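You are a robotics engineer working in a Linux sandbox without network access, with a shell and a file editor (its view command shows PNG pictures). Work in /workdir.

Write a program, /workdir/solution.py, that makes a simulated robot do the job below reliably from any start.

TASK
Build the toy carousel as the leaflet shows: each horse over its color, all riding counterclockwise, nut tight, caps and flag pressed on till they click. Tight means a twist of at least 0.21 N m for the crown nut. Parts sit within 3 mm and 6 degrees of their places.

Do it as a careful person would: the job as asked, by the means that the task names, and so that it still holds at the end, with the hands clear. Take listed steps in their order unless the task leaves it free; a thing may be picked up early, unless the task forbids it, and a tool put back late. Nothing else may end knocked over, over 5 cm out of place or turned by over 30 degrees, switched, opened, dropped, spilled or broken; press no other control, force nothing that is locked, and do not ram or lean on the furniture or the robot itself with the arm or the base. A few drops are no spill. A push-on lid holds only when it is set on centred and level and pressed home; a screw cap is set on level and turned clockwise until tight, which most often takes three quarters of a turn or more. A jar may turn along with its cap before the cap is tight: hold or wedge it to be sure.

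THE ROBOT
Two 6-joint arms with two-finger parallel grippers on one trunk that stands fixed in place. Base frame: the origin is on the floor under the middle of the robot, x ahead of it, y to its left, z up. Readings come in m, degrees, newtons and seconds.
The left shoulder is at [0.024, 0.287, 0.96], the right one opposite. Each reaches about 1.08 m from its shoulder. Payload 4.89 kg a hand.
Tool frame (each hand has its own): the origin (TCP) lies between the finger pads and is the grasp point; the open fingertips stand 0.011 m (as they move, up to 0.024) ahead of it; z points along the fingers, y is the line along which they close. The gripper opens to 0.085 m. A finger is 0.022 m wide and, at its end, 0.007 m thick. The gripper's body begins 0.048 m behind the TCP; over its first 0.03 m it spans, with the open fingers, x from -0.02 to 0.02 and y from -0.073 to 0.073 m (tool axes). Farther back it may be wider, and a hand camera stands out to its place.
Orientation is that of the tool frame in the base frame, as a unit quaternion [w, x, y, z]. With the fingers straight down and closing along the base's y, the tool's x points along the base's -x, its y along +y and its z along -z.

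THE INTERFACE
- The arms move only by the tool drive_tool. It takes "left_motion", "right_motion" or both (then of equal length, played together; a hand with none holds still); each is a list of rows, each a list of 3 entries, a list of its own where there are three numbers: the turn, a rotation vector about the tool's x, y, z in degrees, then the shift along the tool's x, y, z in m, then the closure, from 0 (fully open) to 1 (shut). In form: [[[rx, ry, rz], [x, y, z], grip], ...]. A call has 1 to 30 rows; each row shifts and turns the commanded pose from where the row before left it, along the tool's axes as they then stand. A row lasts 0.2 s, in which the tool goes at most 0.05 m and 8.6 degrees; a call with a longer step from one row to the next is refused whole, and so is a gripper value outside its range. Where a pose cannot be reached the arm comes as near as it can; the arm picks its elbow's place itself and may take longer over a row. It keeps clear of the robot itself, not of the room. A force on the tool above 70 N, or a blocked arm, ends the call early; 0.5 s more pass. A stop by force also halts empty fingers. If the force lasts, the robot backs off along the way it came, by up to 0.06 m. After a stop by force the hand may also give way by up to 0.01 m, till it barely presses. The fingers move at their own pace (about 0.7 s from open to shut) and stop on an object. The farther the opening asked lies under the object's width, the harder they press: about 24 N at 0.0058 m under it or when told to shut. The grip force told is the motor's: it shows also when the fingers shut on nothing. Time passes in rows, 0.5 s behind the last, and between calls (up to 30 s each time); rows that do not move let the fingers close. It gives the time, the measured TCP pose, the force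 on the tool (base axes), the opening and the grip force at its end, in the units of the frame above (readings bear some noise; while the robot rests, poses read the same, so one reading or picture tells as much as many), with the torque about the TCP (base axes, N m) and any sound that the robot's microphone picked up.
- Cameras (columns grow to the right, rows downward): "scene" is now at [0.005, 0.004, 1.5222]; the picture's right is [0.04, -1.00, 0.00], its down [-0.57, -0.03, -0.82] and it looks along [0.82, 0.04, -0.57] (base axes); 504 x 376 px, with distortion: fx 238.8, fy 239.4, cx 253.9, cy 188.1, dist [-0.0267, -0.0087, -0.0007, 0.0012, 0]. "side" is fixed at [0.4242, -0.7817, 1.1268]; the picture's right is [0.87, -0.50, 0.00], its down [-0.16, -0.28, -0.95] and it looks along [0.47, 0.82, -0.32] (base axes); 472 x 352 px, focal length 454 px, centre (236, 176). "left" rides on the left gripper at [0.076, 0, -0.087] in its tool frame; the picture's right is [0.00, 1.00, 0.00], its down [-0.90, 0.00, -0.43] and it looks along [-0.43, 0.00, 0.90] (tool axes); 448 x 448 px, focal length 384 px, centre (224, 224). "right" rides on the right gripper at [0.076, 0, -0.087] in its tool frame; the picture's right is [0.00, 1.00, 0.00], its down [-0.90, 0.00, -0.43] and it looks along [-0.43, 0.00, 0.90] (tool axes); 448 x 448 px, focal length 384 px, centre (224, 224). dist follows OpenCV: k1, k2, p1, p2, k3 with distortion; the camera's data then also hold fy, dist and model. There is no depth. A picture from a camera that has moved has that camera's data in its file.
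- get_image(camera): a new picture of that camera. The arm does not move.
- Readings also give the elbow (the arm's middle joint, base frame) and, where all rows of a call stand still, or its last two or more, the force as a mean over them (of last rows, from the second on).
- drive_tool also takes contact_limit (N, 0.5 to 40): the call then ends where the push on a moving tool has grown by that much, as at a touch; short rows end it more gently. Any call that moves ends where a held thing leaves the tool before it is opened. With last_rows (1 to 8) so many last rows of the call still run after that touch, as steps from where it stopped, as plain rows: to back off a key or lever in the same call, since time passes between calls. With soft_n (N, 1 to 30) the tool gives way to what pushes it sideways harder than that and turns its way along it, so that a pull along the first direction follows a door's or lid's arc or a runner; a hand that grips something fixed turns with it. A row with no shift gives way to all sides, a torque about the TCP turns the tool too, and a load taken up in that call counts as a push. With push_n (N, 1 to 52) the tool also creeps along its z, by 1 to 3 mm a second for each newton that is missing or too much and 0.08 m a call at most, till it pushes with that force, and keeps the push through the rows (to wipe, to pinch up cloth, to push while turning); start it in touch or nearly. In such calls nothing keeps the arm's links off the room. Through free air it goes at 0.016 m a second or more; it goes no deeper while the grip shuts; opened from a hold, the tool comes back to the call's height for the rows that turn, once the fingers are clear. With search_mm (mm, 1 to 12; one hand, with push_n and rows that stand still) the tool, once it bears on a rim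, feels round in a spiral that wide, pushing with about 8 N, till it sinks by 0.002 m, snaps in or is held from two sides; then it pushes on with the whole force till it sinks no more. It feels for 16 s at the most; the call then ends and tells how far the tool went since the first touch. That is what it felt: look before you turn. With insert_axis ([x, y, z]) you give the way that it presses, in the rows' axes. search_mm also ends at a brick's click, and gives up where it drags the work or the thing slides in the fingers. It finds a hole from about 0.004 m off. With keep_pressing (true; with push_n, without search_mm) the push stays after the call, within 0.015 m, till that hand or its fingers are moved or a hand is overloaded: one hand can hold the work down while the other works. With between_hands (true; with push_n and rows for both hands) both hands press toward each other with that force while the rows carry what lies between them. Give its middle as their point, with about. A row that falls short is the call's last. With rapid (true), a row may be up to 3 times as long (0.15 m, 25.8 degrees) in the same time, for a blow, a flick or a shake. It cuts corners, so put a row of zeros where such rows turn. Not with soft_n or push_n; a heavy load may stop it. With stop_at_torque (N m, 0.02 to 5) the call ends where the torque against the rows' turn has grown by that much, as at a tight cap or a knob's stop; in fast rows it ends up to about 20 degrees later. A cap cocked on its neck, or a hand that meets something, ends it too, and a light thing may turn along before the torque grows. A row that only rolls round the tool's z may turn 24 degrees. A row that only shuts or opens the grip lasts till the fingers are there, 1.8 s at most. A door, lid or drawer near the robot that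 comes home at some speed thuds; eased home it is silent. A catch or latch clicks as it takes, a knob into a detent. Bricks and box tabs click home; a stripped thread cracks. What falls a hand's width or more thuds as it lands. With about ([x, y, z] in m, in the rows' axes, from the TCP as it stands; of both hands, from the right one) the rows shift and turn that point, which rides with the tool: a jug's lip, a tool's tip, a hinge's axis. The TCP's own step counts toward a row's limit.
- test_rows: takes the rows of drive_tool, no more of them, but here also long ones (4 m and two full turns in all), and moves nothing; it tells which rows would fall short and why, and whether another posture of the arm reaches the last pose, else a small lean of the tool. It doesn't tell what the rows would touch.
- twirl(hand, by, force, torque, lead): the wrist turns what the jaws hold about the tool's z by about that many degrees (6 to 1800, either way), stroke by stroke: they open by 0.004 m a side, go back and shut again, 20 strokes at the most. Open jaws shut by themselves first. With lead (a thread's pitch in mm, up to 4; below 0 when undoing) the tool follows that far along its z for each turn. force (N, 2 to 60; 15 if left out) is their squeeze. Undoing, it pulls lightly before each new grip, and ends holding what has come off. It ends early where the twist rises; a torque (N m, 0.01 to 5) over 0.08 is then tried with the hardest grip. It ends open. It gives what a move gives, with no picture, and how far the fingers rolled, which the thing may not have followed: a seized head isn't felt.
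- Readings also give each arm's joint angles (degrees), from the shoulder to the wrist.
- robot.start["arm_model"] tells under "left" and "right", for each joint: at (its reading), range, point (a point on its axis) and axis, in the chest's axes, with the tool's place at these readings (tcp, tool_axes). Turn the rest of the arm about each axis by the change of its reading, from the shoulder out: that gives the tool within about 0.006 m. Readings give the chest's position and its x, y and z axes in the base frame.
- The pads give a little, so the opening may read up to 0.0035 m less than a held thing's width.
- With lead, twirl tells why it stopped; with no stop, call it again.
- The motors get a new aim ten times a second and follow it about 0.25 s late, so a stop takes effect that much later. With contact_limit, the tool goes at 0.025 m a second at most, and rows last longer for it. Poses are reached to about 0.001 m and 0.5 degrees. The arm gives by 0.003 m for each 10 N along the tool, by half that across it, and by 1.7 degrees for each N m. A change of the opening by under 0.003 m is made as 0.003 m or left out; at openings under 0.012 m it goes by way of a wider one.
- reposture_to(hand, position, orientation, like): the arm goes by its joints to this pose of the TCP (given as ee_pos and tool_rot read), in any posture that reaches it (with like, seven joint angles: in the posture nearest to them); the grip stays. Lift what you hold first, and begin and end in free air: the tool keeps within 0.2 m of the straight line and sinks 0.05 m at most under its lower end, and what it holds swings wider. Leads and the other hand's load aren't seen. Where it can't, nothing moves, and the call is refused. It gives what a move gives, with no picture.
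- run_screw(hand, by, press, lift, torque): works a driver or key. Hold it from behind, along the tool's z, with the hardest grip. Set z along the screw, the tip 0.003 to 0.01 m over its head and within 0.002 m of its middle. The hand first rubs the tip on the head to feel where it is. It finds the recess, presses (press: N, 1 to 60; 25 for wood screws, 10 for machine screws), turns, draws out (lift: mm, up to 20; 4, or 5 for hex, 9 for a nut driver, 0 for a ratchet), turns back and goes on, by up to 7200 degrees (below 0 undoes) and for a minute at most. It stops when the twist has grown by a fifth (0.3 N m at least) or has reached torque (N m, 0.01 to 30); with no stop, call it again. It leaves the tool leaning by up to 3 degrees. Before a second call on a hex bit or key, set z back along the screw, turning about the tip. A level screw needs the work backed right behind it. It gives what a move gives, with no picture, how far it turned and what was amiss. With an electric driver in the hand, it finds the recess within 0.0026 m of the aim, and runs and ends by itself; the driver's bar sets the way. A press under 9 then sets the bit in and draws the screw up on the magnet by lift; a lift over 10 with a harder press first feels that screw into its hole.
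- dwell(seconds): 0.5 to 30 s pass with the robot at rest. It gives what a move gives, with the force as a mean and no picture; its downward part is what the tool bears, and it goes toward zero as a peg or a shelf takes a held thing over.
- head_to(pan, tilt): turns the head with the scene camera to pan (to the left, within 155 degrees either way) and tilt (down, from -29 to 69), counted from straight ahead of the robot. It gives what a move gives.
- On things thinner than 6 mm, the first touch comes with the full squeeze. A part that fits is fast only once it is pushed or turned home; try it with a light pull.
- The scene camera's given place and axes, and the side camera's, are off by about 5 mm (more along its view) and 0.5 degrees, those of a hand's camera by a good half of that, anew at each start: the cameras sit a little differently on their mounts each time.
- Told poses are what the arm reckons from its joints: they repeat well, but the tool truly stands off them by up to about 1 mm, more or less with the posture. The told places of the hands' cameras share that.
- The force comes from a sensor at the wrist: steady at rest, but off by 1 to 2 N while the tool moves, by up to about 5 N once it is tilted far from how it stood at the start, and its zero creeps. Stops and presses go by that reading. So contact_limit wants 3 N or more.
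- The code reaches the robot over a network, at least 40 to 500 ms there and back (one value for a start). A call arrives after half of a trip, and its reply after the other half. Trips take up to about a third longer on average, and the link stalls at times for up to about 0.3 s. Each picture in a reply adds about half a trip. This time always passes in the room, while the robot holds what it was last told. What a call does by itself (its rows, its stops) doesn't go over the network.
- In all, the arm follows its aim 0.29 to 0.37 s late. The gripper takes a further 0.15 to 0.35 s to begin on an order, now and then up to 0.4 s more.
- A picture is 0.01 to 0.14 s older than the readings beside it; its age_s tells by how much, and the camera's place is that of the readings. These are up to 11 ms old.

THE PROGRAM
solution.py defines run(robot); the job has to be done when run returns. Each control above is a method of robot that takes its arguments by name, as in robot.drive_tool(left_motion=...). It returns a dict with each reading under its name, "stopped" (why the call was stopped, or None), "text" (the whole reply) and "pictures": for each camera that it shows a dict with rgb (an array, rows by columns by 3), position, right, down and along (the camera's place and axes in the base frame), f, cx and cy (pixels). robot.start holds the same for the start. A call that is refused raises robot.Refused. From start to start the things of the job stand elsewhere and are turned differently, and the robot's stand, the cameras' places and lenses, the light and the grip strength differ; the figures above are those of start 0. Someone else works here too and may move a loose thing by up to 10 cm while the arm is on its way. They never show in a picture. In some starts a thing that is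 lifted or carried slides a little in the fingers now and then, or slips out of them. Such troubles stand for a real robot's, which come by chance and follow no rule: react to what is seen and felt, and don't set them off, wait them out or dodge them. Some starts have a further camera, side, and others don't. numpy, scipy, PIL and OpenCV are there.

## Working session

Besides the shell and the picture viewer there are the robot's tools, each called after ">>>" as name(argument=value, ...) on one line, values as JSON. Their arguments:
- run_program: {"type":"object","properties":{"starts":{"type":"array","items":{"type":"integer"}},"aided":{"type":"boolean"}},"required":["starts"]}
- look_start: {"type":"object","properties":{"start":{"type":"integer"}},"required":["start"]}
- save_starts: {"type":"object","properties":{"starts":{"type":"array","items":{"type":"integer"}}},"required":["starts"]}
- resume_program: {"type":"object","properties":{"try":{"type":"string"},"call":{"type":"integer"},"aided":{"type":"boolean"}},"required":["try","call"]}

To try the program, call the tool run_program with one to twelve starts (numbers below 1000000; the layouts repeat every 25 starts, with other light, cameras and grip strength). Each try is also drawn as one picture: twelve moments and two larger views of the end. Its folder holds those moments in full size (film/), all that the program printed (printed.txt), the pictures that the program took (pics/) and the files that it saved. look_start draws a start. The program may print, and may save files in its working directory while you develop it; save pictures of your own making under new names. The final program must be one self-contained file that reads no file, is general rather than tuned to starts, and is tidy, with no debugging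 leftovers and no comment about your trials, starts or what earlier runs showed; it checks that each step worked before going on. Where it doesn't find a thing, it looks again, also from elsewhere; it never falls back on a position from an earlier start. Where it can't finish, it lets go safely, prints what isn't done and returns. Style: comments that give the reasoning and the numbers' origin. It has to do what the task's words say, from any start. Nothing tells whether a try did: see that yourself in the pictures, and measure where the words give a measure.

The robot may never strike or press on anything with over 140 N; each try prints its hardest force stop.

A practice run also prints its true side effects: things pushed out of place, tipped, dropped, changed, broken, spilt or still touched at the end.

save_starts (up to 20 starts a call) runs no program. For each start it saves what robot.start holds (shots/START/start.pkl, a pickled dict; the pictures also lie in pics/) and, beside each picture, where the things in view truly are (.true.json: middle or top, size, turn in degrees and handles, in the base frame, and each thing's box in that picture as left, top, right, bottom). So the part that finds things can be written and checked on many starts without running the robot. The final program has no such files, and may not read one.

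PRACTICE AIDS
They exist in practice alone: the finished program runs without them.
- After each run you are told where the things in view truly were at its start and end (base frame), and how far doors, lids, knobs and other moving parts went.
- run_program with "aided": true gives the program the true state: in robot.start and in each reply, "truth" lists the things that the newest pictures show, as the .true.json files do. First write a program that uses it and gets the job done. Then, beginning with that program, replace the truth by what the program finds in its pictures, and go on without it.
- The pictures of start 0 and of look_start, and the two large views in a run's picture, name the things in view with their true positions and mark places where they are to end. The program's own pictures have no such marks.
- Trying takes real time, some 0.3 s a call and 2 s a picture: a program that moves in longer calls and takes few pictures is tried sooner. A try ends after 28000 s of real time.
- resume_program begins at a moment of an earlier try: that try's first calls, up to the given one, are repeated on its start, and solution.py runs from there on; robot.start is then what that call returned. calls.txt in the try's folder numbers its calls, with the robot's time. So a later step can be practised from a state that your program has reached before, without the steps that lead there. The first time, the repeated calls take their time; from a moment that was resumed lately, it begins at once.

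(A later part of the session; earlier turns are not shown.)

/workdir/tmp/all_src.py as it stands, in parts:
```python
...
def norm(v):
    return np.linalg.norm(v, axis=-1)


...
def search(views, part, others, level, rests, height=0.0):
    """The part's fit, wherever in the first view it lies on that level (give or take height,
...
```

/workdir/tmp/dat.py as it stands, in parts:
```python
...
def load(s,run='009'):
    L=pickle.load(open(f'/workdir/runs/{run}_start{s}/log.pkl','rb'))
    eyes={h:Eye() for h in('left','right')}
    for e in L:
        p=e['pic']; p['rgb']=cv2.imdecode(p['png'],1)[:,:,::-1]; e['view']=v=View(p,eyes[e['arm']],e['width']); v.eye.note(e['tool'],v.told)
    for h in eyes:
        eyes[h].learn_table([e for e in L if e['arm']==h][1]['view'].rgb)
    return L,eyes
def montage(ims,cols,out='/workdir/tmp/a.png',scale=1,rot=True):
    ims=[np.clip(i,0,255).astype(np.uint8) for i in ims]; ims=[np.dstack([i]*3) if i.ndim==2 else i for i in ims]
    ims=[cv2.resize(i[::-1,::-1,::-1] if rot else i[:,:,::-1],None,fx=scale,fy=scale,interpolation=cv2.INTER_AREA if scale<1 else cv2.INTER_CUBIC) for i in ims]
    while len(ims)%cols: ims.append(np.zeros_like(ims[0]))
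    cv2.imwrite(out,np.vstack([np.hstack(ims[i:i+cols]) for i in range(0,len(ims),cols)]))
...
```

>>> run_program(starts=[182,183,184,185,186,187,188,189,190,191])

```text
start 182: the program ran to its end; ended at 1274 s after 531 calls; force stops 0; side effects: none; picture: runs/053_start182/film.png
truly, at the start (base frame, m): carousel deck middle [0.85, 0.014, 0.843], turned -78.0 degrees; center column middle [0.716, 0.188, 0.792], turned 111.0 degrees; horse pole middle [0.91, -0.206, 0.799], turned -150.0 degrees; carousel horse middle [0.705, -0.255, 0.772], turned -95.0 degrees; horse pole middle [0.934, -0.248, 0.799], turned -150.0 degrees; carousel horse middle [0.821, -0.197, 0.772], turned -64.0 degrees; horse pole middle [0.957, -0.29, 0.799], turned -150.0 degrees; carousel horse middle [0.761, -0.398, 0.772], turned 126.0 degrees; horse pole middle [0.981, -0.331, 0.799], turned -150.0 degrees; carousel horse middle [0.853, -0.416, 0.772], turned -85.0 degrees; horse pole middle [1.005, -0.373, 0.799], turned -150.0 degrees; carousel horse middle [0.77, -0.273, 0.772], turned 88.0 degrees; striped canopy middle [0.791, 0.359, 0.768], turned 166.0 degrees; pole cap middle [0.637, -0.345, 0.748], turned 79.0 degrees; pole cap middle [0.689, -0.185, 0.748], turned -67.0 degrees; pole cap middle [0.962, -0.439, 0.748], turned 41.0 degrees
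truly, at the end (base frame, m): carousel deck middle [0.834, 0.014, 0.843], turned -78.0 degrees; center column middle [0.834, 0.015, 0.822], turned 107.0 degrees; horse pole middle [0.9, -0.015, 0.804], turned -141.0 degrees; carousel horse middle [0.764, -0.001, 0.816], turned -78.0 degrees; horse pole middle [0.882, 0.068, 0.804], turned -141.0 degrees; carousel horse middle [0.827, -0.058, 0.816], turned -6.0 degrees; horse pole middle [0.827, -0.057, 0.804], turned -135.0 degrees; carousel horse middle [0.9, -0.015, 0.816], turned 66.0 degrees; horse pole middle [0.798, 0.076, 0.804], turned -82.0 degrees; carousel horse middle [0.882, 0.068, 0.816], turned 138.0 degrees; horse pole middle [0.764, -0.001, 0.804], turned -131.0 degrees; carousel horse middle [0.798, 0.076, 0.816], turned -150.0 degrees; striped canopy middle [0.834, 0.014, 0.892], turned 144.0 degrees; pole cap middle [0.764, -0.001, 0.857], turned 51.0 degrees; pole cap middle [0.798, 0.076, 0.857], turned -112.0 degrees; pole cap middle [0.9, -0.015, 0.857], turned 60.0 degrees
Trouble: the flag has to be taken in another way

start 183: the program ran to its end; ended at 1271 s after 522 calls; force stops 0; side effects: none; picture: runs/053_start183/film.png
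truly, at the start (base frame, m): carousel deck middle [0.814, 0.079, 0.843], turned 84.0 degrees; center column middle [0.629, 0.143, 0.792], turned 96.0 degrees; horse pole middle [0.895, -0.137, 0.799], turned -178.0 degrees; carousel horse middle [0.638, -0.1, 0.772], turned -113.0 degrees; horse pole middle [0.896, -0.185, 0.799], turned -178.0 degrees; carousel horse middle [0.777, -0.136, 0.772], turned -68.0 degrees; horse pole middle [0.898, -0.233, 0.799], turned -178.0 degrees; carousel horse middle [0.656, -0.254, 0.772], turned 66.0 degrees; horse pole middle [0.899, -0.281, 0.799], turned -178.0 degrees; carousel horse middle [0.729, -0.284, 0.772], turned -80.0 degrees; horse pole middle [0.901, -0.329, 0.799], turned -178.0 degrees; carousel horse middle [0.833, -0.248, 0.772], turned 111.0 degrees; striped canopy middle [0.871, 0.356, 0.768], turned 168.0 degrees; pole cap middle [0.606, -0.356, 0.748], turned 19.0 degrees; pole cap middle [0.932, -0.088, 0.748], turned -163.0 degrees; pole cap middle [0.713, -0.186, 0.748], turned -90.0 degrees
truly, at the end (base frame, m): carousel deck middle [0.813, 0.08, 0.843], turned 84.0 degrees; center column middle [0.813, 0.08, 0.822], turned 89.0 degrees; horse pole middle [0.752, 0.043, 0.804], turned -170.0 degrees; carousel horse middle [0.886, 0.073, 0.816], turned 85.0 degrees; horse pole middle [0.759, 0.127, 0.804], turned -173.0 degrees; carousel horse middle [0.842, 0.146, 0.816], turned 156.0 degrees; horse pole middle [0.829, 0.01, 0.804], turned -138.0 degrees; carousel horse middle [0.759, 0.127, 0.816], turned -132.0 degrees; horse pole middle [0.842, 0.146, 0.804], turned -163.0 degrees; carousel horse middle [0.752, 0.043, 0.816], turned -60.0 degrees; horse pole middle [0.885, 0.073,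 0.804], turned -156.0 degrees; carousel horse middle [0.83, 0.009, 0.816], turned 12.0 degrees; striped canopy middle [0.814, 0.08, 0.892], turned 146.0 degrees; pole cap middle [0.752, 0.043, 0.857], turned 9.0 degrees; pole cap middle [0.83, 0.01, 0.857], turned -126.0 degrees; pole cap middle [0.842, 0.147, 0.857], turned 63.0 degrees
Trouble: the cap is not where it was

start 184: the program ran to its end; ended at 1249 s after 515 calls; force stops 0; side effects: none; picture: runs/053_start184/film.png
truly, at the start (base frame, m): carousel deck middle [0.817, 0.058, 0.843], turned -94.0 degrees; center column middle [0.643, 0.138, 0.792], turned -165.0 degrees; horse pole middle [0.92, -0.171, 0.799], turned 171.0 degrees; carousel horse middle [0.78, -0.202, 0.772], turned -89.0 degrees; horse pole middle [0.913, -0.219, 0.799], turned 171.0 degrees; carousel horse middle [0.826, -0.112, 0.772], turned -83.0 degrees; horse pole middle [0.905, -0.266, 0.799], turned 171.0 degrees; carousel horse middle [0.685, -0.322, 0.772], turned 113.0 degrees; horse pole middle [0.898, -0.313, 0.799], turned 171.0 degrees; carousel horse middle [0.77, -0.315, 0.772], turned -98.0 degrees; horse pole middle [0.89, -0.361, 0.799], turned 171.0 degrees; carousel horse middle [0.73, -0.221, 0.772], turned 94.0 degrees; striped canopy middle [0.859, 0.307, 0.768], turned -176.0 degrees; pole cap middle [1.058, -0.2, 0.748], turned 48.0 degrees; pole cap middle [0.828, -0.321, 0.748], turned 140.0 degrees; pole cap middle [0.82, -0.359, 0.748], turned 103.0 degrees
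truly, at the end (base frame, m): carousel deck middle [0.816, 0.059, 0.843], turned -94.0 degrees; center column middle [0.817, 0.059, 0.822], turned -177.0 degrees; horse pole middle [0.744, 0.063, 0.804], turned -153.0 degrees; carousel horse middle [0.745, 0.063, 0.816], turned -94.0 degrees; horse pole middle [0.79, -0.008, 0.804], turned 178.0 degrees; carousel horse middle [0.79, -0.009, 0.816], turned -22.0 degrees; horse pole middle [0.798, 0.129, 0.804], turned -135.0 degrees; carousel horse middle [0.872, 0.013, 0.816], turned 50.0 degrees; horse pole middle [0.872, 0.013, 0.804], turned -179.0 degrees; carousel horse middle [0.876, 0.097, 0.816], turned 122.0 degrees; horse pole middle [0.877, 0.098, 0.804], turned -127.0 degrees; carousel horse middle [0.798, 0.129, 0.816], turned -166.0 degrees; striped canopy middle [0.816, 0.059, 0.892], turned 170.0 degrees; pole cap middle [0.744, 0.063, 0.857], turned 103.0 degrees; pole cap middle [0.79, -0.009, 0.857], turned 131.0 degrees; pole cap middle [0.876, 0.098, 0.857], turned 117.0 degrees

start 185: the program ran to its end; ended at 1285 s after 518 calls; force stops 0; side effects: none; picture: runs/053_start185/film.png
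truly, at the start (base frame, m): carousel deck middle [0.814, 0.02, 0.843], turned -93.0 degrees; center column middle [0.688, 0.228, 0.792], turned -151.0 degrees; horse pole middle [0.92, -0.158, 0.799], turned -156.0 degrees; carousel horse middle [0.771, -0.201, 0.772], turned -111.0 degrees; horse pole middle [0.939, -0.202, 0.799], turned -156.0 degrees; carousel horse middle [0.84, -0.156, 0.772], turned -86.0 degrees; horse pole middle [0.959, -0.246, 0.799], turned -156.0 degrees; carousel horse middle [0.758, -0.305, 0.772], turned 83.0 degrees; horse pole middle [0.978, -0.289, 0.799], turned -156.0 degrees; carousel horse middle [0.717, -0.438, 0.772], turned -82.0 degrees; horse pole middle [0.998, -0.333, 0.799], turned -156.0 degrees; carousel horse middle [0.84, -0.249, 0.772], turned 88.0 degrees; striped canopy middle [0.848, 0.314, 0.768], turned -95.0 degrees; pole cap middle [0.631, -0.117, 0.748], turned -46.0 degrees; pole cap middle [0.72, -0.371, 0.748], turned 134.0 degrees; pole cap middle [0.948, -0.444, 0.748], turned -59.0 degrees
truly, at the end (base frame, m): carousel deck middle [0.812, 0.021, 0.843], turned -93.0 degrees; center column middle [0.811, 0.021, 0.822], turned -163.0 degrees; horse pole middle [0.872, 0.061, 0.804], turned -86.0 degrees; carousel horse middle [0.74, 0.024, 0.816], turned -93.0 degrees; horse pole middle [0.868, -0.024, 0.804], turned -149.0 degrees; carousel horse middle [0.787, -0.046, 0.816], turned -21.0 degrees; horse pole middle [0.792, 0.091, 0.804], turned -103.0 degrees; carousel horse middle [0.868, -0.024, 0.816], turned 51.0 degrees; horse pole middle [0.787, -0.046, 0.804], turned -141.0 degrees; carousel horse middle [0.871, 0.061, 0.816], turned 123.0 degrees; horse pole middle [0.74, 0.024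, 0.804], turned -122.0 degrees; carousel horse middle [0.792, 0.091, 0.817], turned -165.0 degrees; striped canopy middle [0.812, 0.021, 0.892], turned -113.0 degrees; pole cap middle [0.792, 0.091, 0.858], turned -100.0 degrees; pole cap middle [0.868, -0.024, 0.857], turned 137.0 degrees; pole cap middle [0.872, 0.061, 0.857], turned 27.0 degrees

start 186: the program ran to its end; ended at 1359 s after 576 calls; force stops 0; side effects: none; picture: runs/053_start186/film.png
truly, at the start (base frame, m): carousel deck middle [0.807, -0.024, 0.843], turned -92.0 degrees; center column middle [0.631, 0.182, 0.792], turned -152.0 degrees; horse pole middle [0.994, -0.201, 0.799], turned 165.0 degrees; carousel horse middle [0.746, -0.236, 0.772], turned -88.0 degrees; horse pole middle [0.981, -0.247, 0.799], turned 165.0 degrees; carousel horse middle [0.87, -0.208, 0.772], turned -57.0 degrees; horse pole middle [0.968, -0.293, 0.799], turned 165.0 degrees; carousel horse middle [0.651, -0.307, 0.772], turned 81.0 degrees; horse pole middle [0.956, -0.34, 0.799], turned 165.0 degrees; carousel horse middle [0.746, -0.364, 0.772], turned -101.0 degrees; horse pole middle [0.943, -0.386, 0.799], turned 165.0 degrees; carousel horse middle [0.848, -0.335, 0.772], turned 52.0 degrees; striped canopy middle [0.819, 0.229, 0.768], turned -74.0 degrees; pole cap middle [0.65, -0.378, 0.748], turned -1.0 degrees; pole cap middle [0.998, -0.046, 0.748], turned -118.0 degrees; pole cap middle [0.646, -0.433, 0.748], turned 0.0 degrees
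truly, at the end (base frame, m): carousel deck middle [0.775, -0.04, 0.843], turned -90.0 degrees; center column middle [0.774, -0.04, 0.822], turned -160.0 degrees; horse pole middle [0.703, -0.04, 0.804], turned 172.0 degrees; carousel horse middle [0.702, -0.041, 0.816], turned -89.0 degrees; horse pole middle [0.753, -0.108, 0.804], turned 173.0 degrees; carousel horse middle [0.753, -0.108, 0.816], turned -17.0 degrees; horse pole middle [0.752, 0.028, 0.804], turned -133.0 degrees; carousel horse middle [0.834, -0.081, 0.816], turned 54.0 degrees; horse pole middle [0.834, -0.081, 0.804], turned -176.0 degrees; carousel horse middle [0.832, 0.004, 0.816], turned 127.0 degrees; horse pole middle [0.832, 0.004, 0.804], turned 176.0 degrees; carousel horse middle [0.752, 0.028, 0.816], turned -162.0 degrees; striped canopy middle [0.774, -0.039, 0.892], turned -124.0 degrees; pole cap middle [0.832, 0.004, 0.858], turned 76.0 degrees; pole cap middle [0.703, -0.041, 0.857], turned 154.0 degrees; pole cap middle [0.753, -0.109, 0.857], turned 20.0 degrees

start 187: the program ran to its end; ended at 1498 s after 565 calls; force stops 0; side effects: none; picture: runs/053_start187/film.png
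truly, at the start (base frame, m): carousel deck middle [0.871, -0.097, 0.843], turned 178.0 degrees; center column middle [0.69, -0.099, 0.792], turned -116.0 degrees; horse pole middle [0.945, -0.248, 0.799], turned -170.0 degrees; carousel horse middle [0.813, -0.354, 0.772], turned -110.0 degrees; horse pole middle [0.953, -0.295, 0.799], turned -170.0 degrees; carousel horse middle [0.885, -0.265, 0.772], turned -81.0 degrees; horse pole middle [0.962, -0.343, 0.799], turned -170.0 degrees; carousel horse middle [0.754, -0.432, 0.772], turned 107.0 degrees; horse pole middle [0.97, -0.39, 0.799], turned -170.0 degrees; carousel horse middle [0.843, -0.488, 0.772], turned -74.0 degrees; horse pole middle [0.978, -0.437, 0.799], turned -170.0 degrees; carousel horse middle [0.896, -0.425, 0.772], turned 92.0 degrees; striped canopy middle [0.912, 0.176, 0.768], turned 13.0 degrees; pole cap middle [0.751, -0.317, 0.748], turned -89.0 degrees; pole cap middle [1.09, -0.162, 0.748], turned -78.0 degrees; pole cap middle [0.761, -0.517, 0.748], turned 93.0 degrees
truly, at the end (base frame, m): carousel deck middle [0.871, -0.097, 0.843], turned 178.0 degrees; center column middle [0.871, -0.097, 0.822], turned -120.0 degrees; horse pole middle [0.94, -0.077, 0.804], turned -116.0 degrees; carousel horse middle [0.873, -0.025, 0.816], turned 178.0 degrees; horse pole middle [0.911, -0.156, 0.804], turned -177.0 degrees; carousel horse middle [0.803, -0.073, 0.816], turned -110.0 degrees; horse pole middle [0.873, -0.024, 0.804], turned -133.0 degrees; carousel horse middle [0.827, -0.153, 0.816], turned -38.0 degrees; horse pole middle [0.827, -0.153, 0.804], turned -150.0 degrees; carousel horse middle [0.911, -0.156, 0.816], turned 34.0 degrees; horse pole middle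 [0.803, -0.072, 0.804], turned -141.0 degrees; carousel horse middle [0.94, -0.076, 0.816], turned 106.0 degrees; striped canopy middle [0.871, -0.097, 0.892], turned -24.0 degrees; pole cap middle [0.911, -0.156, 0.857], turned -95.0 degrees; pole cap middle [0.803, -0.072, 0.857], turned -178.0 degrees; pole cap middle [0.827, -0.153, 0.857], turned 92.0 degrees
Trouble: the white horse slipped out of the fingers

start 188: the program ran to its end; ended at 1961 s after 819 calls; force stops 0; side effects: none; picture: runs/053_start188/film.png
truly, at the start (base frame, m): carousel deck middle [0.866, -0.039, 0.843], turned -79.0 degrees; center column middle [0.626, 0.004, 0.792], turned -152.0 degrees; horse pole middle [0.926, -0.264, 0.799], turned 176.0 degrees; carousel horse middle [0.634, -0.239, 0.772], turned -123.0 degrees; horse pole middle [0.923, -0.312, 0.799], turned 176.0 degrees; carousel horse middle [0.721, -0.275, 0.772], turned -59.0 degrees; horse pole middle [0.92, -0.36, 0.799], turned 176.0 degrees; carousel horse middle [0.777, -0.43, 0.772], turned 113.0 degrees; horse pole middle [0.917, -0.408, 0.799], turned 176.0 degrees; carousel horse middle [0.844, -0.468, 0.772], turned -74.0 degrees; horse pole middle [0.914, -0.456, 0.799], turned 176.0 degrees; carousel horse middle [0.777, -0.299, 0.772], turned 95.0 degrees; striped canopy middle [0.847, 0.267, 0.768], turned -177.0 degrees; pole cap middle [0.858, -0.403, 0.748], turned 47.0 degrees; pole cap middle [0.617, -0.386, 0.748], turned -62.0 degrees; pole cap middle [1.045, -0.328, 0.748], turned 48.0 degrees
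truly, at the end (base frame, m): carousel deck middle [0.798, 0.039, 0.843], turned -80.0 degrees; center column middle [0.798, 0.039, 0.822], turned 12.0 degrees; horse pole middle [0.863, 0.008, 0.804], turned -148.0 degrees; carousel horse middle [0.728, 0.026, 0.816], turned -80.0 degrees; horse pole middle [0.848, 0.091, 0.804], turned -164.0 degrees; carousel horse middle [0.788, -0.032, 0.816], turned -8.0 degrees; horse pole middle [0.788, -0.032, 0.804], turned -157.0 degrees; carousel horse middle [0.862, 0.008, 0.816], turned 65.0 degrees; horse pole middle [0.764, 0.102, 0.804], turned 179.0 degrees; carousel horse middle [0.848, 0.092, 0.816], turned 137.0 degrees; horse pole middle [0.727, 0.026, 0.804], turned -149.0 degrees; carousel horse middle [0.764, 0.102, 0.816], turned -151.0 degrees; striped canopy middle [0.799, 0.039, 0.892], turned 163.0 degrees; pole cap middle [0.848, 0.091, 0.857], turned 135.0 degrees; pole cap middle [0.863, 0.008, 0.857], turned 59.0 degrees; pole cap middle [0.727, 0.026, 0.857], turned 5.0 degrees
Trouble: the carousel is not where it was
Trouble: the column slipped out of the fingers
Trouble: the column was not found
Trouble: the green horse does not get to its place as it is held
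Trouble: the nut slipped out of the fingers

start 189: the program ran to its end; ended at 1297 s after 533 calls; force stops 0; side effects: none; picture: runs/053_start189/film.png
truly, at the start (base frame, m): carousel deck middle [0.84, 0.098, 0.843], turned 103.0 degrees; center column middle [0.636, 0.165, 0.792], turned 167.0 degrees; horse pole middle [0.899, -0.086, 0.799], turned -153.0 degrees; carousel horse middle [0.707, -0.093, 0.772], turned -123.0 degrees; horse pole middle [0.92, -0.129, 0.799], turned -153.0 degrees; carousel horse middle [0.818, -0.092, 0.772], turned -54.0 degrees; horse pole middle [0.942, -0.172, 0.799], turned -153.0 degrees; carousel horse middle [0.652, -0.27, 0.772], turned 55.0 degrees; horse pole middle [0.963, -0.214, 0.799], turned -153.0 degrees; carousel horse middle [0.734, -0.249, 0.772], turned -116.0 degrees; horse pole middle [0.985, -0.257, 0.799], turned -153.0 degrees; carousel horse middle [0.828, -0.182, 0.772], turned 76.0 degrees; striped canopy middle [0.855, 0.456, 0.768], turned 102.0 degrees; pole cap middle [0.615, -0.043, 0.748], turned -159.0 degrees; pole cap middle [0.635, -0.338, 0.748], turned 116.0 degrees; pole cap middle [0.834, -0.304, 0.748], turned -168.0 degrees
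truly, at the end (base frame, m): carousel deck middle [0.839, 0.098, 0.843], turned 103.0 degrees; center column middle [0.839, 0.098, 0.822], turned 156.0 degrees; horse pole middle [0.91, 0.114, 0.804], turned 173.0 degrees; carousel horse middle [0.91, 0.114, 0.816], turned 103.0 degrees; horse pole middle [0.877, 0.037, 0.804], turned -119.0 degrees; carousel horse middle [0.846, 0.17, 0.816], turned 175.0 degrees; horse pole middle [0.846, 0.17, 0.804], turned -165.0 degrees; carousel horse middle [0.774, 0.126, 0.816], turned -113.0 degrees; horse pole middle [0.792, 0.044, 0.804], turned -107.0 degrees; carousel horse middle [0.792, 0.043, 0.816], turned -41.0 degrees; horse pole middle [0.773, 0.126, 0.804], turned -101.0 degrees; carousel horse middle [0.877, 0.036, 0.816], turned 31.0 degrees; striped canopy middle [0.839, 0.098, 0.892], turned 74.0 degrees; pole cap middle [0.846, 0.17, 0.857], turned 91.0 degrees; pole cap middle [0.773, 0.126, 0.857], turned 174.0 degrees; pole cap middle [0.877, 0.037, 0.857], turned -107.0 degrees
Trouble: the blue horse does not get to its place as it is held

start 190: the program ran to its end; ended at 1494 s after 543 calls; force stops 0; side effects: none; picture: runs/053_start190/film.png
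truly, at the start (base frame, m): carousel deck middle [0.859, -0.056, 0.843], turned 80.0 degrees; center column middle [0.639, 0.121, 0.792], turned 146.0 degrees; horse pole middle [1.012, -0.275, 0.799], turned 148.0 degrees; carousel horse middle [0.633, -0.205, 0.772], turned -121.0 degrees; horse pole middle [0.987, -0.316, 0.799], turned 148.0 degrees; carousel horse middle [0.752, -0.289, 0.772], turned -106.0 degrees; horse pole middle [0.962, -0.357, 0.799], turned 148.0 degrees; carousel horse middle [0.691, -0.41, 0.772], turned 91.0 degrees; horse pole middle [0.937, -0.398, 0.799], turned 148.0 degrees; carousel horse middle [0.744, -0.399, 0.772], turned -91.0 degrees; horse pole middle [0.911, -0.438, 0.799], turned 148.0 degrees; carousel horse middle [0.841, -0.272, 0.772], turned 98.0 degrees; striped canopy middle [0.845, 0.271, 0.768], turned -97.0 degrees; pole cap middle [0.646, 0.029, 0.748], turned -84.0 degrees; pole cap middle [0.646, -0.275, 0.748], turned -66.0 degrees; pole cap middle [0.646, -0.408, 0.748], turned 32.0 degrees
truly, at the end (base frame, m): carousel deck middle [0.859, -0.056, 0.843], turned 81.0 degrees; center column middle [0.858, -0.055, 0.822], turned 122.0 degrees; horse pole middle [0.795, -0.088, 0.804], turned 156.0 degrees; carousel horse middle [0.93, -0.067, 0.816], turned 80.0 degrees; horse pole middle [0.808, -0.005, 0.804], turned 167.0 degrees; carousel horse middle [0.892, 0.009, 0.816], turned 153.0 degrees; horse pole middle [0.87, -0.127, 0.804], turned 177.0 degrees; carousel horse middle [0.808, -0.005, 0.816], turned -135.0 degrees; horse pole middle [0.892, 0.009, 0.804], turned -177.0 degrees; carousel horse middle [0.795, -0.088, 0.816], turned -63.0 degrees; horse pole middle [0.93, -0.067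, 0.804], turned -170.0 degrees; carousel horse middle [0.871, -0.127, 0.816], turned 8.0 degrees; striped canopy middle [0.859, -0.055, 0.892], turned -119.0 degrees; pole cap middle [0.892, 0.009, 0.857], turned -94.0 degrees; pole cap middle [0.93, -0.067, 0.857], turned -35.0 degrees; pole cap middle [0.795, -0.088, 0.857], turned 22.0 degrees

start 191: the program ran to its end; ended at 1515 s after 544 calls; force stops 0; side effects: none; picture: runs/053_start191/film.png
truly, at the start (base frame, m): carousel deck middle [0.793, 0.064, 0.843], turned 1.0 degrees; center column middle [0.754, 0.468, 0.792], turned 122.0 degrees; horse pole middle [0.893, -0.182, 0.799], turned -174.0 degrees; carousel horse middle [0.623, -0.094, 0.772], turned -105.0 degrees; horse pole middle [0.898, -0.23, 0.799], turned -174.0 degrees; carousel horse middle [0.754, -0.098, 0.772], turned -88.0 degrees; horse pole middle [0.903, -0.277, 0.799], turned -174.0 degrees; carousel horse middle [0.786, -0.228, 0.772], turned 94.0 degrees; horse pole middle [0.907, -0.325, 0.799], turned -174.0 degrees; carousel horse middle [0.804, -0.365, 0.772], turned -98.0 degrees; horse pole middle [0.912, -0.373, 0.799], turned -174.0 degrees; carousel horse middle [0.72, -0.229, 0.772], turned 65.0 degrees; striped canopy middle [0.849, 0.311, 0.768], turned -95.0 degrees; pole cap middle [0.726, -0.308, 0.748], turned -35.0 degrees; pole cap middle [0.664, -0.149, 0.748], turned 0.0 degrees; pole cap middle [0.928, -0.026, 0.748], turned 107.0 degrees
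truly, at the end (base frame, m): carousel deck middle [0.793, 0.064, 0.843], turned 1.0 degrees; center column middle [0.793, 0.064, 0.822], turned 71.0 degrees; horse pole middle [0.862, 0.043, 0.804], turned -138.0 degrees; carousel horse middle [0.794, -0.008, 0.816], turned 1.0 degrees; horse pole middle [0.835, 0.123, 0.804], turned -155.0 degrees; carousel horse middle [0.862, 0.043, 0.816], turned 73.0 degrees; horse pole middle [0.794, -0.008, 0.804], turned -148.0 degrees; carousel horse middle [0.835, 0.124, 0.816], turned 145.0 degrees; horse pole middle [0.75, 0.121, 0.804], turned -171.0 degrees; carousel horse middle [0.75, 0.121, 0.816], turned -143.0 degrees; horse pole middle [0.725, 0.04, 0.804], turned -140.0 degrees; carousel horse middle [0.725, 0.04, 0.816], turned -71.0 degrees; striped canopy middle [0.793, 0.064, 0.892], turned -109.0 degrees; pole cap middle [0.862, 0.043, 0.857], turned -21.0 degrees; pole cap middle [0.795, -0.008, 0.857], turned 39.0 degrees; pole cap middle [0.725, 0.04, 0.857], turned 58.0 degrees
```

```bash
cd /workdir; for s in 182 183 184 185 186 187 188 189 190 191; do echo "== $s"; cat runs/053_start$s/printed.txt; done; cat tmp/ver.py; cd tmp; python ver.py 053
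```

```text
== 182
Trouble: the flag has to be taken in another way
== 183
Trouble: the cap is not where it was
== 184
== 185
== 186
== 187
Trouble: the white horse slipped out of the fingers
== 188
Trouble: the carousel is not where it was
Trouble: the column slipped out of the fingers
Trouble: the column was not found
Trouble: the green horse does not get to its place as it is held
Trouble: the nut slipped out of the fingers
== 189
Trouble: the blue horse does not get to its place as it is held
== 190
== 191
"""python ver.py 025 : the last hand picture of each try (a.png), and the last one that shows the five caps (b.png)"""
from dat import *
import json,os,re
def pics(d):
    F=sorted((f for f in glob.glob(d+'/pics/*.png') if re.search('left|right',f)),key=lambda f:int(os.path.basename(f).split('_')[0]))
    return [(f,json.load(open(f[:-4]+'.json'))) for f in F]
A=[]
for d in sorted(glob.glob(f'/workdir/runs/{sys.argv[1]}_*')):
    P=pics(d); f,j=P[-1]
    if not A: print(j)
    im=cv2.imread(f)[::-1,::-1].copy(); cv2.putText(im,d.split('start')[1],(5,30),0,1,(0,0,0),2); A.append(im[:,:,::-1])
montage(A,4,rot=False,scale=0.8)
{'position': [0.8147, 0.1161, 1.0939], 'right': [0.9794, 0.2015, 0.0014], 'down': [0.1633, -0.7977, 0.5805], 'along': [0.1181, -0.5684, -0.8142], 'f': 384.2, 'cx': 224.0, 'cy': 224.0, 'age_s': 0.095}
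```

View /workdir/tmp/a.png

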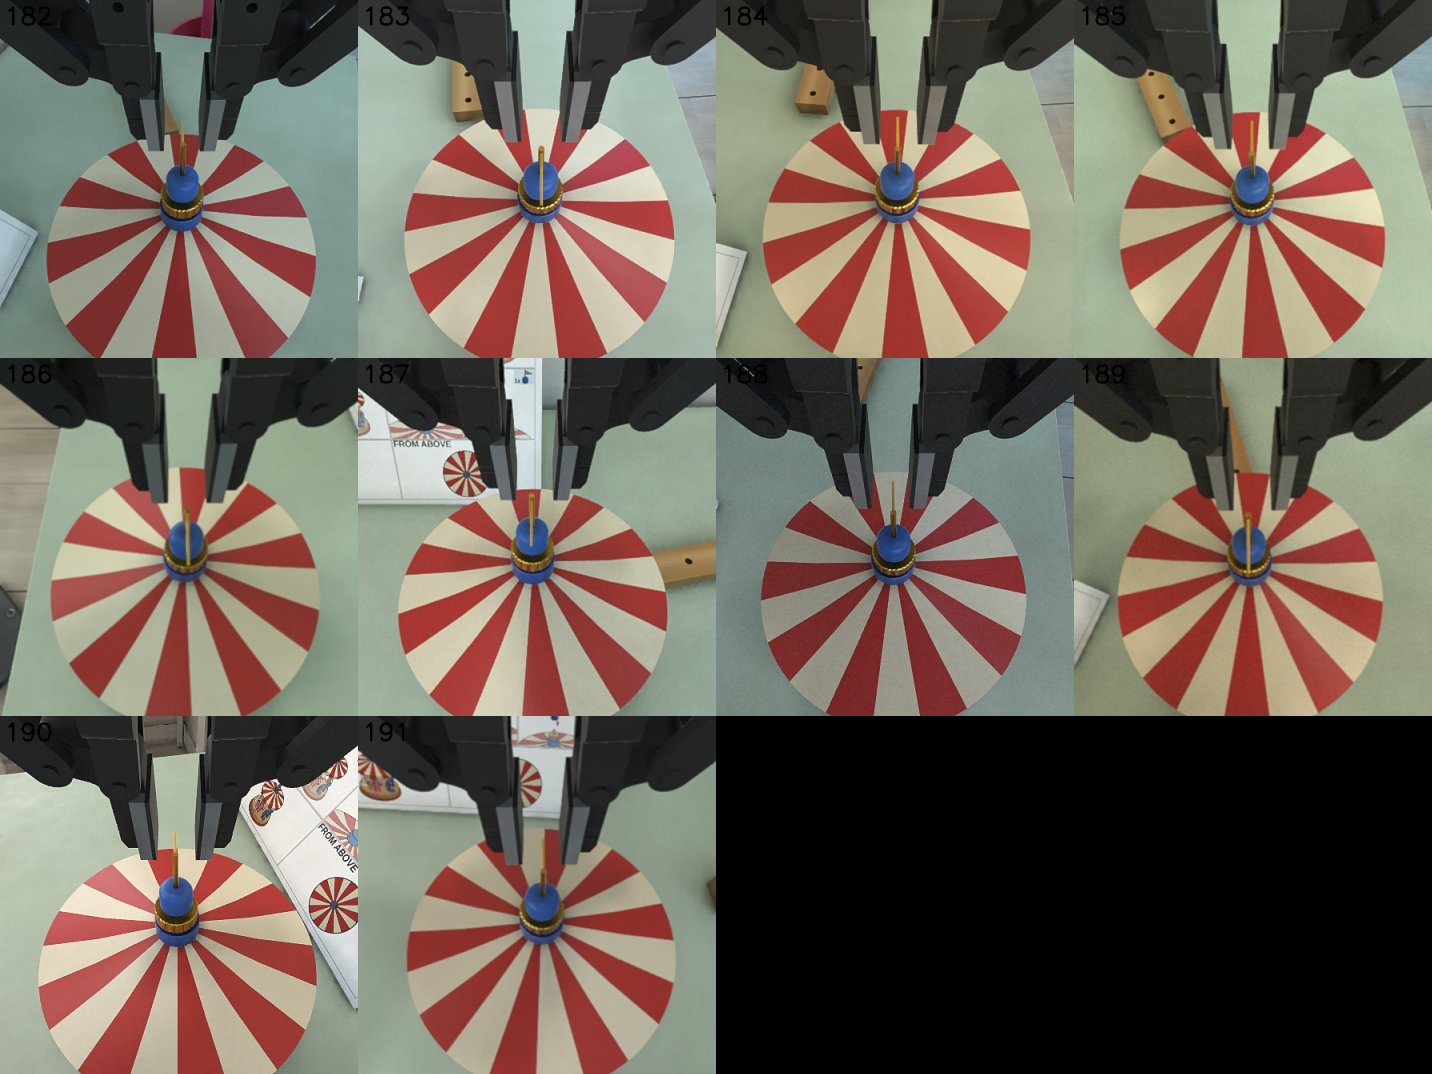

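View /workdir/runs/053_start188/film.png

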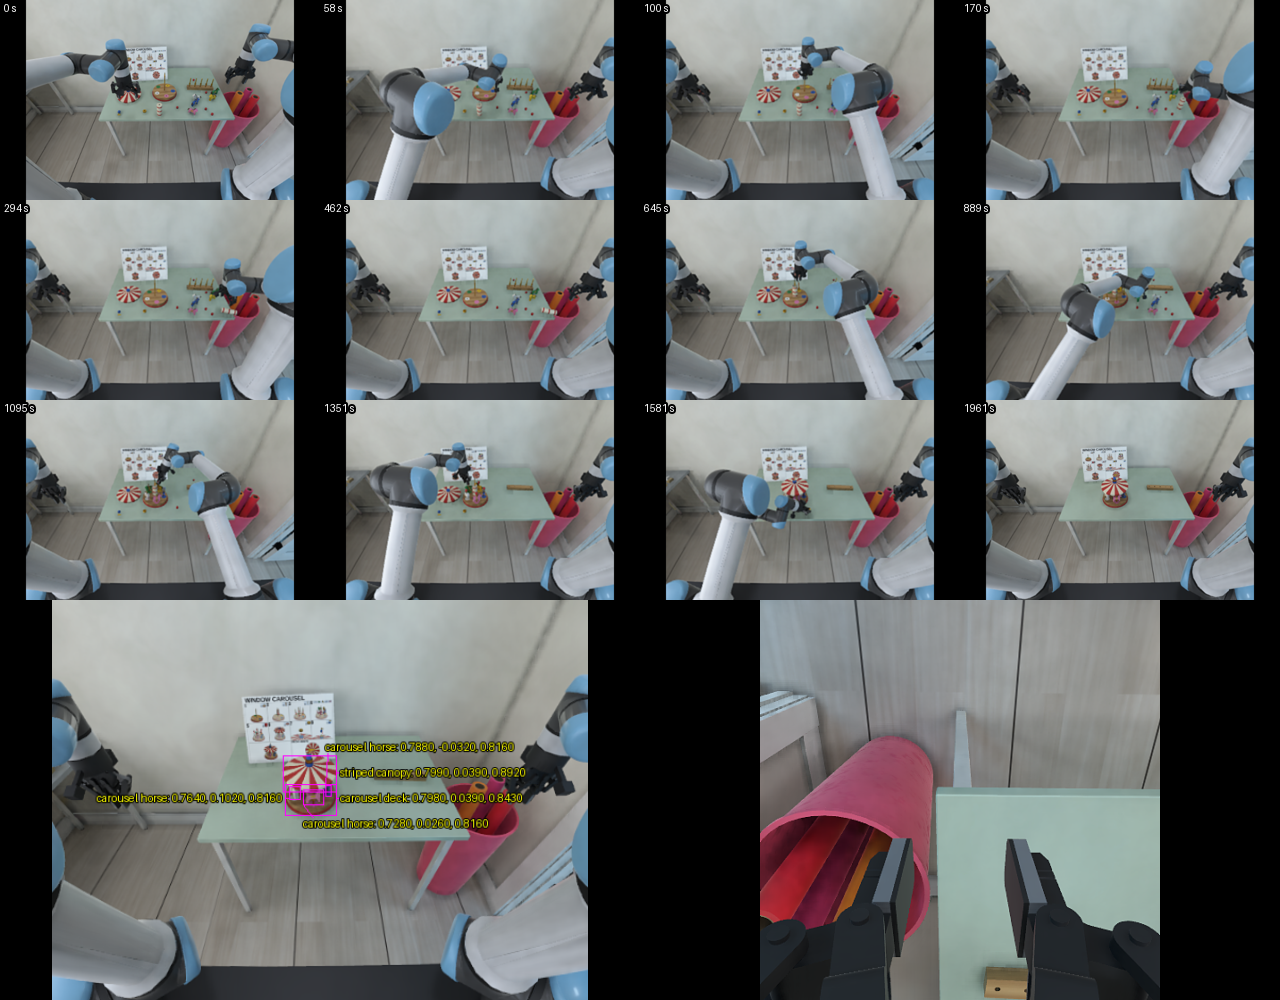

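```bash
cd /workdir; ls runs/053_start188 runs/053_start188/film; sed -n 330,640p src_v11/g_job.py
```

```text
runs/053_start188:
calls.txt
film
film.png
pics
printed.txt
solution.py

runs/053_start188/film:
00_0s.png
01_58s.png
02_100s.png
03_170s.png
04_294s.png
05_462s.png
06_645s.png
07_889s.png
08_1095s.png
09_1351s.png
10_1581s.png
11_1961s.png
        seat, entry = self.target(part, to, None)
        for _ in range(4):
            # If the carousel was moved, a round part may have to be turned to suit the arm.
            turns = wrap(HEADINGS) if part.shape.is_round else np.zeros(1)
            cost = abs(turns) / 4 + world.rate(
                arm, seat @ spin(turns) @ inv(arm.grasp), (arm.width, arm.width + RELEASE),
                world.posts(*world.pole_at(seat)), entry[2, 3] - seat[2, 3], 0)
            if np.isinf(cost.min()):
                raise Trouble(f'the {part.name} does not get to its place as it is held')
            turn = spin(turns[cost.argmin()])
            T = moved(entry @ turn, ABOVE * UP) @ inv(arm.grasp)
            if norm(T[:2, 3] - arm.aim[:2, 3]) < 0.01 and norm(turn_of(inv(T) @ arm.aim)) < 8:
                arm.play(arm.line(T, 0.01))
            else:
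                world.go(arm, T)
            view = self.lookout.look(arm, *world.pole_at(seat))
            if self.lookout.anchor().lost:
                raise Trouble('the carousel is not where it was')
            held = view.fits.get(part)
            has_slid = held and held.support < 0.45 and held.count > 60
            # The flag's foot is 20 mm wide as it is held, but 18.4 mm if it turns by 20 degrees.
            has_turned = part.kind == 'flag' and arm.read('gripper_width') < 19.4 * MM
            if (has_slid or has_turned) and part.tries < 2:
                part.tries += 1
                raise Trouble(f'the {part.name} has moved too far in the fingers')
            seat, entry = self.target(part, seat @ turn, view)
            if (norm(part.pose[:2, 3] - entry[:2, 3]) < 3 * MM
                    and norm(turn_of(inv(part.pose) @ entry)) < 1.5):
                break
        return seat, entry, view.tool

    def insert(self, arm, to):
        part = arm.load
        part.clicks = self.clicks()
        for _ in range(3):
            to, entry, tool = self.hover(arm, to)
            if self.lower(arm, to, entry, tool):
                break
        else:
            raise Trouble(f'the {part.name} does not go on')
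        if part.kind == 'cap':
            # Held, it stays level and its pole upright; at about 20 N the fingers slide.
            self.push(arm, part, 20, 5 * MM)
            if not part.fast:       # let go under load, it could catch before it is home
                arm.play([arm.unloaded()])
        if part.kind == 'horse':
            self.rock_back(arm, to)
        self.release(arm)
        part.on, part.tries, part.nudges = self.deck, 0, 0
        part.pose = moved(to, (self.world.set_on(part)[2, 3] - to[2, 3]) * UP)
        self.confirm(arm, part)

    def lower(self, arm, seat, entry, tool):
        """Bring the held part from over its entry down to its seat; True if it got there,
        else it is drawn back. tool is the tool's pose as the last picture told it."""
        depth, rest = entry[2, 3] - seat[2, 3], STEPS[arm.load.kind][2] * MM
        # A thread that takes hold of a held nut jolts the carousel, so the nut drops onto it.
        end = rest + 3.5 * MM if arm.load.kind == 'nut' else -2 * MM
        if self.engage(arm, moved(arm.aim, entry[:3, 3] - (tool @ arm.grasp)[:3, 3]), entry):
            # A leaning pole is met at its tip, and then drawn upright.
            if norm(seat[:2, 3] - entry[:2, 3]) > 0.5 * MM:
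                arm.nudge(np.r_[seat[:2, 3] - entry[:2, 3], 0], CREEP)
            # A long part rubs on its pin with up to 8 N, and may catch on the rod's steps.
            for attempt, limit in enumerate((6, 8, 10, 10, 12, 12)):
                if arm.height(seat) < max(rest, end) + 2.5 * MM:
                    return True
                if attempt:
                    # Rubbed to and fro under a light push, it drops as it crosses the middle.
                    arm.play([moved(arm.aim, 0.65 * by - 1.5 * MM * UP)
                              for by in np.repeat(PECKS[7::-1], 2, axis=0)])
                arm.nudge((end - arm.height(seat)) * UP, CREEP, limit + 4 * (depth > 0.03))
            # It may only have slid in the fingers; from so near, its weight takes it home.
            if arm.height(seat) < min(depth - 3 * MM, 14 * MM):
                return True
        arm.nudge((ABOVE - arm.height(entry)) * UP, 5 * MM)
        return False

    def engage(self, arm, start, entry):
        """Get the held part's bore over its pin, or a pole into its hole. By the pictures it
        is at its entry when the tool is at start, but they err by up to 2 mm."""
        def sinks(limit):
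            arm.nudge((start[2, 3] - 8 * MM - arm.aim[2, 3]) * UP, CREEP, limit)
            return arm.height(entry) < -depth

        kind = arm.load.kind
        depth = (5 if kind == 'cap' else 3) * MM    # a cap can catch on the 4 mm cone of its pole
        for attempt, offset in enumerate(PECKS):
            arm.nudge(np.r_[(start[:3, 3] + offset - arm.aim[:3, 3])[:2], 0], 0.01)
            if sinks(TOUCH):
                return True
            early = arm.height(entry)
            if early > 12 * MM:
                return False
            if early > 1 * MM and attempt == 0:
                # It hangs lower than was thought. If it was seen in the fingers, it is that
                # much farther along the camera's line of sight.
                sight = (arm.aim @ arm.grasp)[:3, 3] - put(arm.aim, CAMERA_PLACE[None])[0]
                by = -early * (UP if kind == 'pole' else sight / sight[2])
                arm.taken = arm.grasp = inv(arm.aim) @ moved(arm.aim @ arm.grasp, by)
                start = moved(start, -by)
            if kind in SEARCHED:
                # A firmer push comes first: it may be on the slope of the mouth already.
                if not sinks(2 * TOUCH):
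                    arm.feel_for_hole()
                return arm.height(entry) < -depth
            # It is lifted for each new try, since rubbing would only drag a pole along.
            arm.nudge(3 * MM * UP)
        return False

    def rock_back(self, arm, seat):
        """A horse is heavier in front and tips its pole forward as far as the hole lets it.
        Drawn back once, it levers the pole's foot to the front of the hole, and itself comes
        to the back of its play on the pole. Then both stay upright."""
        arm.play([moved(arm.unloaded(), -back * MM * seat[:3, 0])
                  for back in (0, 2, 3.5, 3.5, 3.5, 2.6, 1.7, 0.8)])

    def confirm(self, arm, part):
        """See that a part which was let go sits where it should."""
        arm.play(arm.through(self.world.climb(arm, arm.aim, 0.045)[1:], arm.aim))
        fit = self.lookout.look(arm, part).fits.get(part)
        if fit and fit.share > 0.5 and fit.support < 0.3 and fit.count > 15:
            part.on, part.lost, part.fallen, part.fast = None, True, True, False
            raise Trouble(f'the {part.name} did not stay in its place')

    # -- Making fast ----------------------------------------------------------------------

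    def clicks(self):
        return sum(arm.clicks for arm in self.world.arms)

    def push(self, arm, part, most, travel):
        """Press down, harder step by step, till the part clicks, the force is the most
        allowed or the hand has gone so far."""
        # The arm gives twice as much along the tool as across it. The aim allows for that and
        # keeps the hand in its place, for a pole under load leans wherever it is let.
        step = arm.aim[:3, :3] @ (GIVE * -8 * arm.aim[2, :3])
        start = arm.read('ee_pos')
        for _ in range(16):
            gone, force = start - arm.read('ee_pos'), arm.read('wrist_force') - arm.idle_force
            part.fast = self.clicks() > part.clicks
            if part.fast or force[2] > most or gone[2] > travel:
                return
            arm.play([moved(arm.aim, step + 0.7 * gone * (1, 1, 0))], rest=3)

    def press(self, part):
        """Push a cap or the flag home with the fingertips. On the flag they stand 7 mm
        apart, astride its staff and pennant."""
        world, is_flag = self.world, part.kind == 'flag'
        opening, top = (7 * MM, 16.6 * MM) if is_flag else (0.0, CAP.height)
        headings = bearing(part.pose[:2, 0]) + (np.array([0, 180]) if is_flag else HEADINGS)
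        # The tips are 22 mm wide; those of a leaning hand bear on one half of the dome.
        T = np.array([tool_at(part.pose[:3, 3] + top * UP, headings, tilt)
                      @ shift(np.sign(tilt) * 10.5 * MM, 0, -fingertip(opening))
                      for tilt in (0, *range(10, 50, 5), -10, -20, -30)])
        posts, best = world.posts(part, *world.pole_at(part.pose)), None
        if not is_flag:
            # Pressed aslant, a cap tips its loose pole and may jam, so that is the last resort.
            best = world.best_pose(T[0], (opening,), posts, 0.03)
            if best is None and self.ask_nearer():
                return
        best = best or world.best_pose(np.concatenate(T), (opening,), posts, 0.03)
        if best is None:
            raise Trouble(f'no hand gets at the {part.name}')
        arm, T, before = *best, part.pose[:3, 3]
        world.go(arm, moved(T, 0.035 * UP), opening)
        self.lookout.look(arm, part)
        if self.lookout.anchor().lost or norm(part.pose[:3, 3] - before) > 8 * MM:
            return
        arm.play(arm.line(moved(T, part.pose[:3, 3] - before + 8 * MM * UP), 0.01), rest=4)
        if arm.nudge(-16 * MM * UP, CREEP, TOUCH):
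            self.push(arm, part, HARDEST, 8 * MM)
        if is_flag:
            # So narrow an opening isn't kept exactly, and a pinched staff would come along.
            arm.opening += RELEASE
        arm.play(arm.line(moved(arm.unloaded(), 2 * MM * UP)), rest=6)
        self.confirm(arm, part)
        part.fast = self.clicks() > part.clicks

    def tighten(self, nut):
        """Screw the nut down by two more turns, or till it is tight."""
        world, opening = self.world, 27 * MM + ROOM
        T = world.over_rod(self.deck.pose, nut.pose[2, 3] - self.deck.pose[2, 3] + 3 * MM)
        best = world.best_pose(T, (opening,), world.posts(), 0.0)
        if best is None:
            raise Trouble('no hand gets upright over the nut')
        arm, T = best
        world.go(arm, world.raised(arm, T, 0.04), opening)
        view = self.lookout.look(arm, nut)
        if self.lookout.anchor().lost or norm(self.deck.pose[:2, 3] - T[:2, 3]) > 8 * MM:
            return
        place = np.r_[self.lookout.rod_top(view)[:2], nut.pose[2, 3] + 3 * MM + fingertip(27 * MM)]
        T = moved(T, place - T[:3, 3])
        arm.play(arm.through(world.climb(arm, T, 0.02)[:0:-1], arm.aim))
        if arm.play(arm.line(T, CREEP), touch=TOUCH) and arm.aim[2, 3] > T[2, 3] + 3 * MM:
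            raise Trouble('the fingers met something on their way down')
        stop = arm.note(self.robot.twirl(hand=arm.name, by=720, lead=PITCH, torque=TWIST))
        nut.pose = moved(nut.pose, (arm.measured()[2, 3] - T[2, 3]) * UP)
        arm.aim = arm.measured()
        arm.set_opening(opening)
        self.confirm(arm, nut)
        gap = nut.pose[2, 3] - self.deck.pose[2, 3] - STEPS['nut'][0] * MM
        nut.fast = 'torque asked for' in (stop or '') and gap < 2.5 * MM

    def true_up(self):
        """Look the horses over while they can still be got at. True if all stand right."""
        if not (self.is_true or self.mounted('nut') or self.uncover()):
            self.lookout.inspect(self.mounted('horse'))
            self.is_true = not any([self.set_right(horse) for horse in self.mounted('horse')])
        return self.is_true or bool(self.mounted('nut'))

    def set_right(self, part):
        """Take a mounted part anew if it is turned by over 3 degrees, or leans so far that a
        cap on it is 2 mm off (the job allows 6 and 3). Tells whether it did."""
        off = turn_of(inv(self.world.set_on(part)) @ part.pose)[2]
        # A long turn is made in stages, each with a new grip.
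        stages = dict.fromkeys(off - np.clip(off, -most, most) for most in (60, 30, 15))
        # Pressing its cap on may have left a horse about to tip, so each is rocked back once more.
        is_due = part.kind == 'horse' and part.nudges == 0
        is_off = abs(off) > 3 or lean(part.pose) > 1
        return (is_due or is_off) and self.swing(part, stages) or is_off and self.ask_nearer()

    def swing(self, part, angles):
        """Turn a mounted part on its pin, to the first of some angles from its right heading
        that a hand can bring it to. Tells whether it did."""
        world = self.world
        for angle in angles if part.nudges < 8 else ():
            if move := world.turning(part, world.set_on(part) @ spin(angle)):
                break
        else:
            return False
        part.nudges += 1
        self.reach_for(move)
        arm, to = move.arm, world.set_on(part) @ spin(angle)
        try:
            arm.set_opening(0)
            arm.play(np.array(arm.line(to, CREEP, part.pose)) @ inv(move.grasp))
            if part.kind == 'horse':
                self.rock_back(arm, to)
        finally:    # a hand that left with its fingers shut would pull the pole out
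            arm.set_opening(move.width + RELEASE)
        part.pose = to
        self.confirm(arm, part)
        return True

    def ask_nearer(self):
        """Have the deck brought so near that an upright hand gets over its far poles too,
        which takes 45 degrees of bend over the rod. False if that was asked for before."""
        before, self.bend = self.bend, max(self.bend, 45)
        return before < self.bend

    def bring_near(self):
        """The nut is turned with the hand upright over the rod. If the deck stands too far off
        for that, it is carried the least way that will do; parts in that way go first."""
        def cost(T):
            things = world.in_the_way(deck, T, 12 * MM)
            way = norm((T - deck.pose)[:2, 3]) + sum(p.shape.radius for p in things)
            return np.inf if world.rack in things else way

        world, deck = self.world, self.deck
        if world.is_near(deck.pose, 12 if world.canopy.on else self.bend):
            return True
        places = [moved(deck.pose, np.r_[by, 0])
                  for by in grid((-0.16, -0.08), (0, 0.085), 0.008).reshape(-1, 2)]
        to = min((T for T in places if world.is_near(T, self.bend + 5)), key=cost, default=None)
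        if to is None or np.isinf(cost(to)):
            return True
        if world.canopy.on:
            return not self.uncover()
        things = world.in_the_way(deck, to, 12 * MM)
        move = cheapest([world.aside(part, part.pose, deck.posts(to)) for part in things]
                        or [world.carry(deck, deck.pose, to, 0.03)])
        if move:
            self.transfer(move)
        return not (move or any(map(self.shove, things)))

    def finish(self):
        """Let go of everything, get clear, and tell what isn't done."""
        try:
            self.empty_hands()
            for arm in self.world.arms:
                self.world.park(arm)
        except (Trouble, self.robot.Refused) as trouble:
            print(f'Not done: getting the hands clear, as {trouble}.')
        for kind in STEPS:
            parts = self.world.kind(kind)
            left = [p for p in parts if p.on is not self.deck or kind in FASTENED and not p.fast]
            if left:
                print(f'Not done: {kind} ({len(left)} of {len(parts)}).')


def run(robot):
    job = Job(robot)
    try:
        job.build()
    except (Trouble, robot.Refused) as trouble:
        print(f'Giving up: {trouble}')
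    finally:
        job.finish()
```

```bash
cd /workdir/tmp; cat > ver2.py <<'E'
from dat import *
import json,os,re
DECK={182:(.834,.014),183:(.813,.08),184:(.816,.059),185:(.812,.021),186:(.775,-.04),187:(.871,-.097),188:(.798,.039),189:(.839,.098),190:(.859,-.056),191:(.793,.064)}
A=[]
for s,(x,y) in DECK.items():
    d=f'/workdir/runs/053_start{s}'
    F=sorted((f for f in glob.glob(d+'/pics/*.png') if re.search('left|right',f)),key=lambda f:int(os.path.basename(f).split('_')[0]))
    c=[]
    for f in F:
        j=json.load(open(f[:-4]+'.json')); v=np.array([x,y,0.86])-j['position']
        if abs(np.linalg.norm(v)-0.24)<0.15 and np.linalg.norm(np.cross(v,j['along']))<0.006:
            im=cv2.imread(f); hsv=cv2.cvtColor(im,cv2.COLOR_BGR2HSV)
            red=((hsv[...,0]<8)|(hsv[...,0]>170))&(hsv[...,1]>140)
            if red.mean()<0.12: c.append(f)
    im=cv2.imread(c[-1])[::-1,::-1].copy(); cv2.putText(im,f'{s} {os.path.basename(c[-1])[:4]} of {os.path.basename(F[-1])[:4]}',(5,440),0,0.7,(0,0,0),2); A.append(im[:,:,::-1])
montage(A,4,rot=False,scale=0.9)
E
python ver2.py
```

```text
Traceback (most recent call last):
  File "/workdir/tmp/ver2.py", line 15, in <module>
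    im=cv2.imread(c[-1])[::-1,::-1].copy(); cv2.putText(im,f'{s} {os.path.basename(c[-1])[:4]} of {os.path.basename(F[-1])[:4]}',(5,440),0,0.7,(0,0,0),2); A.append(im[:,:,::-1])
                  ~^^^^
IndexError: list index out of range
```

View /workdir/tmp/a.png

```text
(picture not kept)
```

```bash
cd /workdir/tmp; ls ../runs/053_start182/pics | wc -l; ls ../runs/053_start182/pics | tail -50 | grep png | tr '\n' ' '; sed -i 's/<0.006:/<0.03:/; s/<0.15 and/<0.2 and/' ver2.py; python ver2.py
```

```text
230
468_left.png 472_right.png 476_left.png 480_left.png 485_left.png 492_left.png 496_left.png 501_left.png 508_left.png 511_left.png 518_left.png 520_left.png 527_left.png 529_left.png 536_left.png 538_left.png 544_left.png 548_left.png 553_left.png 562_left.png 564_left.png 569_left.png 574_left.png 578_left.png 588_left.png 
```

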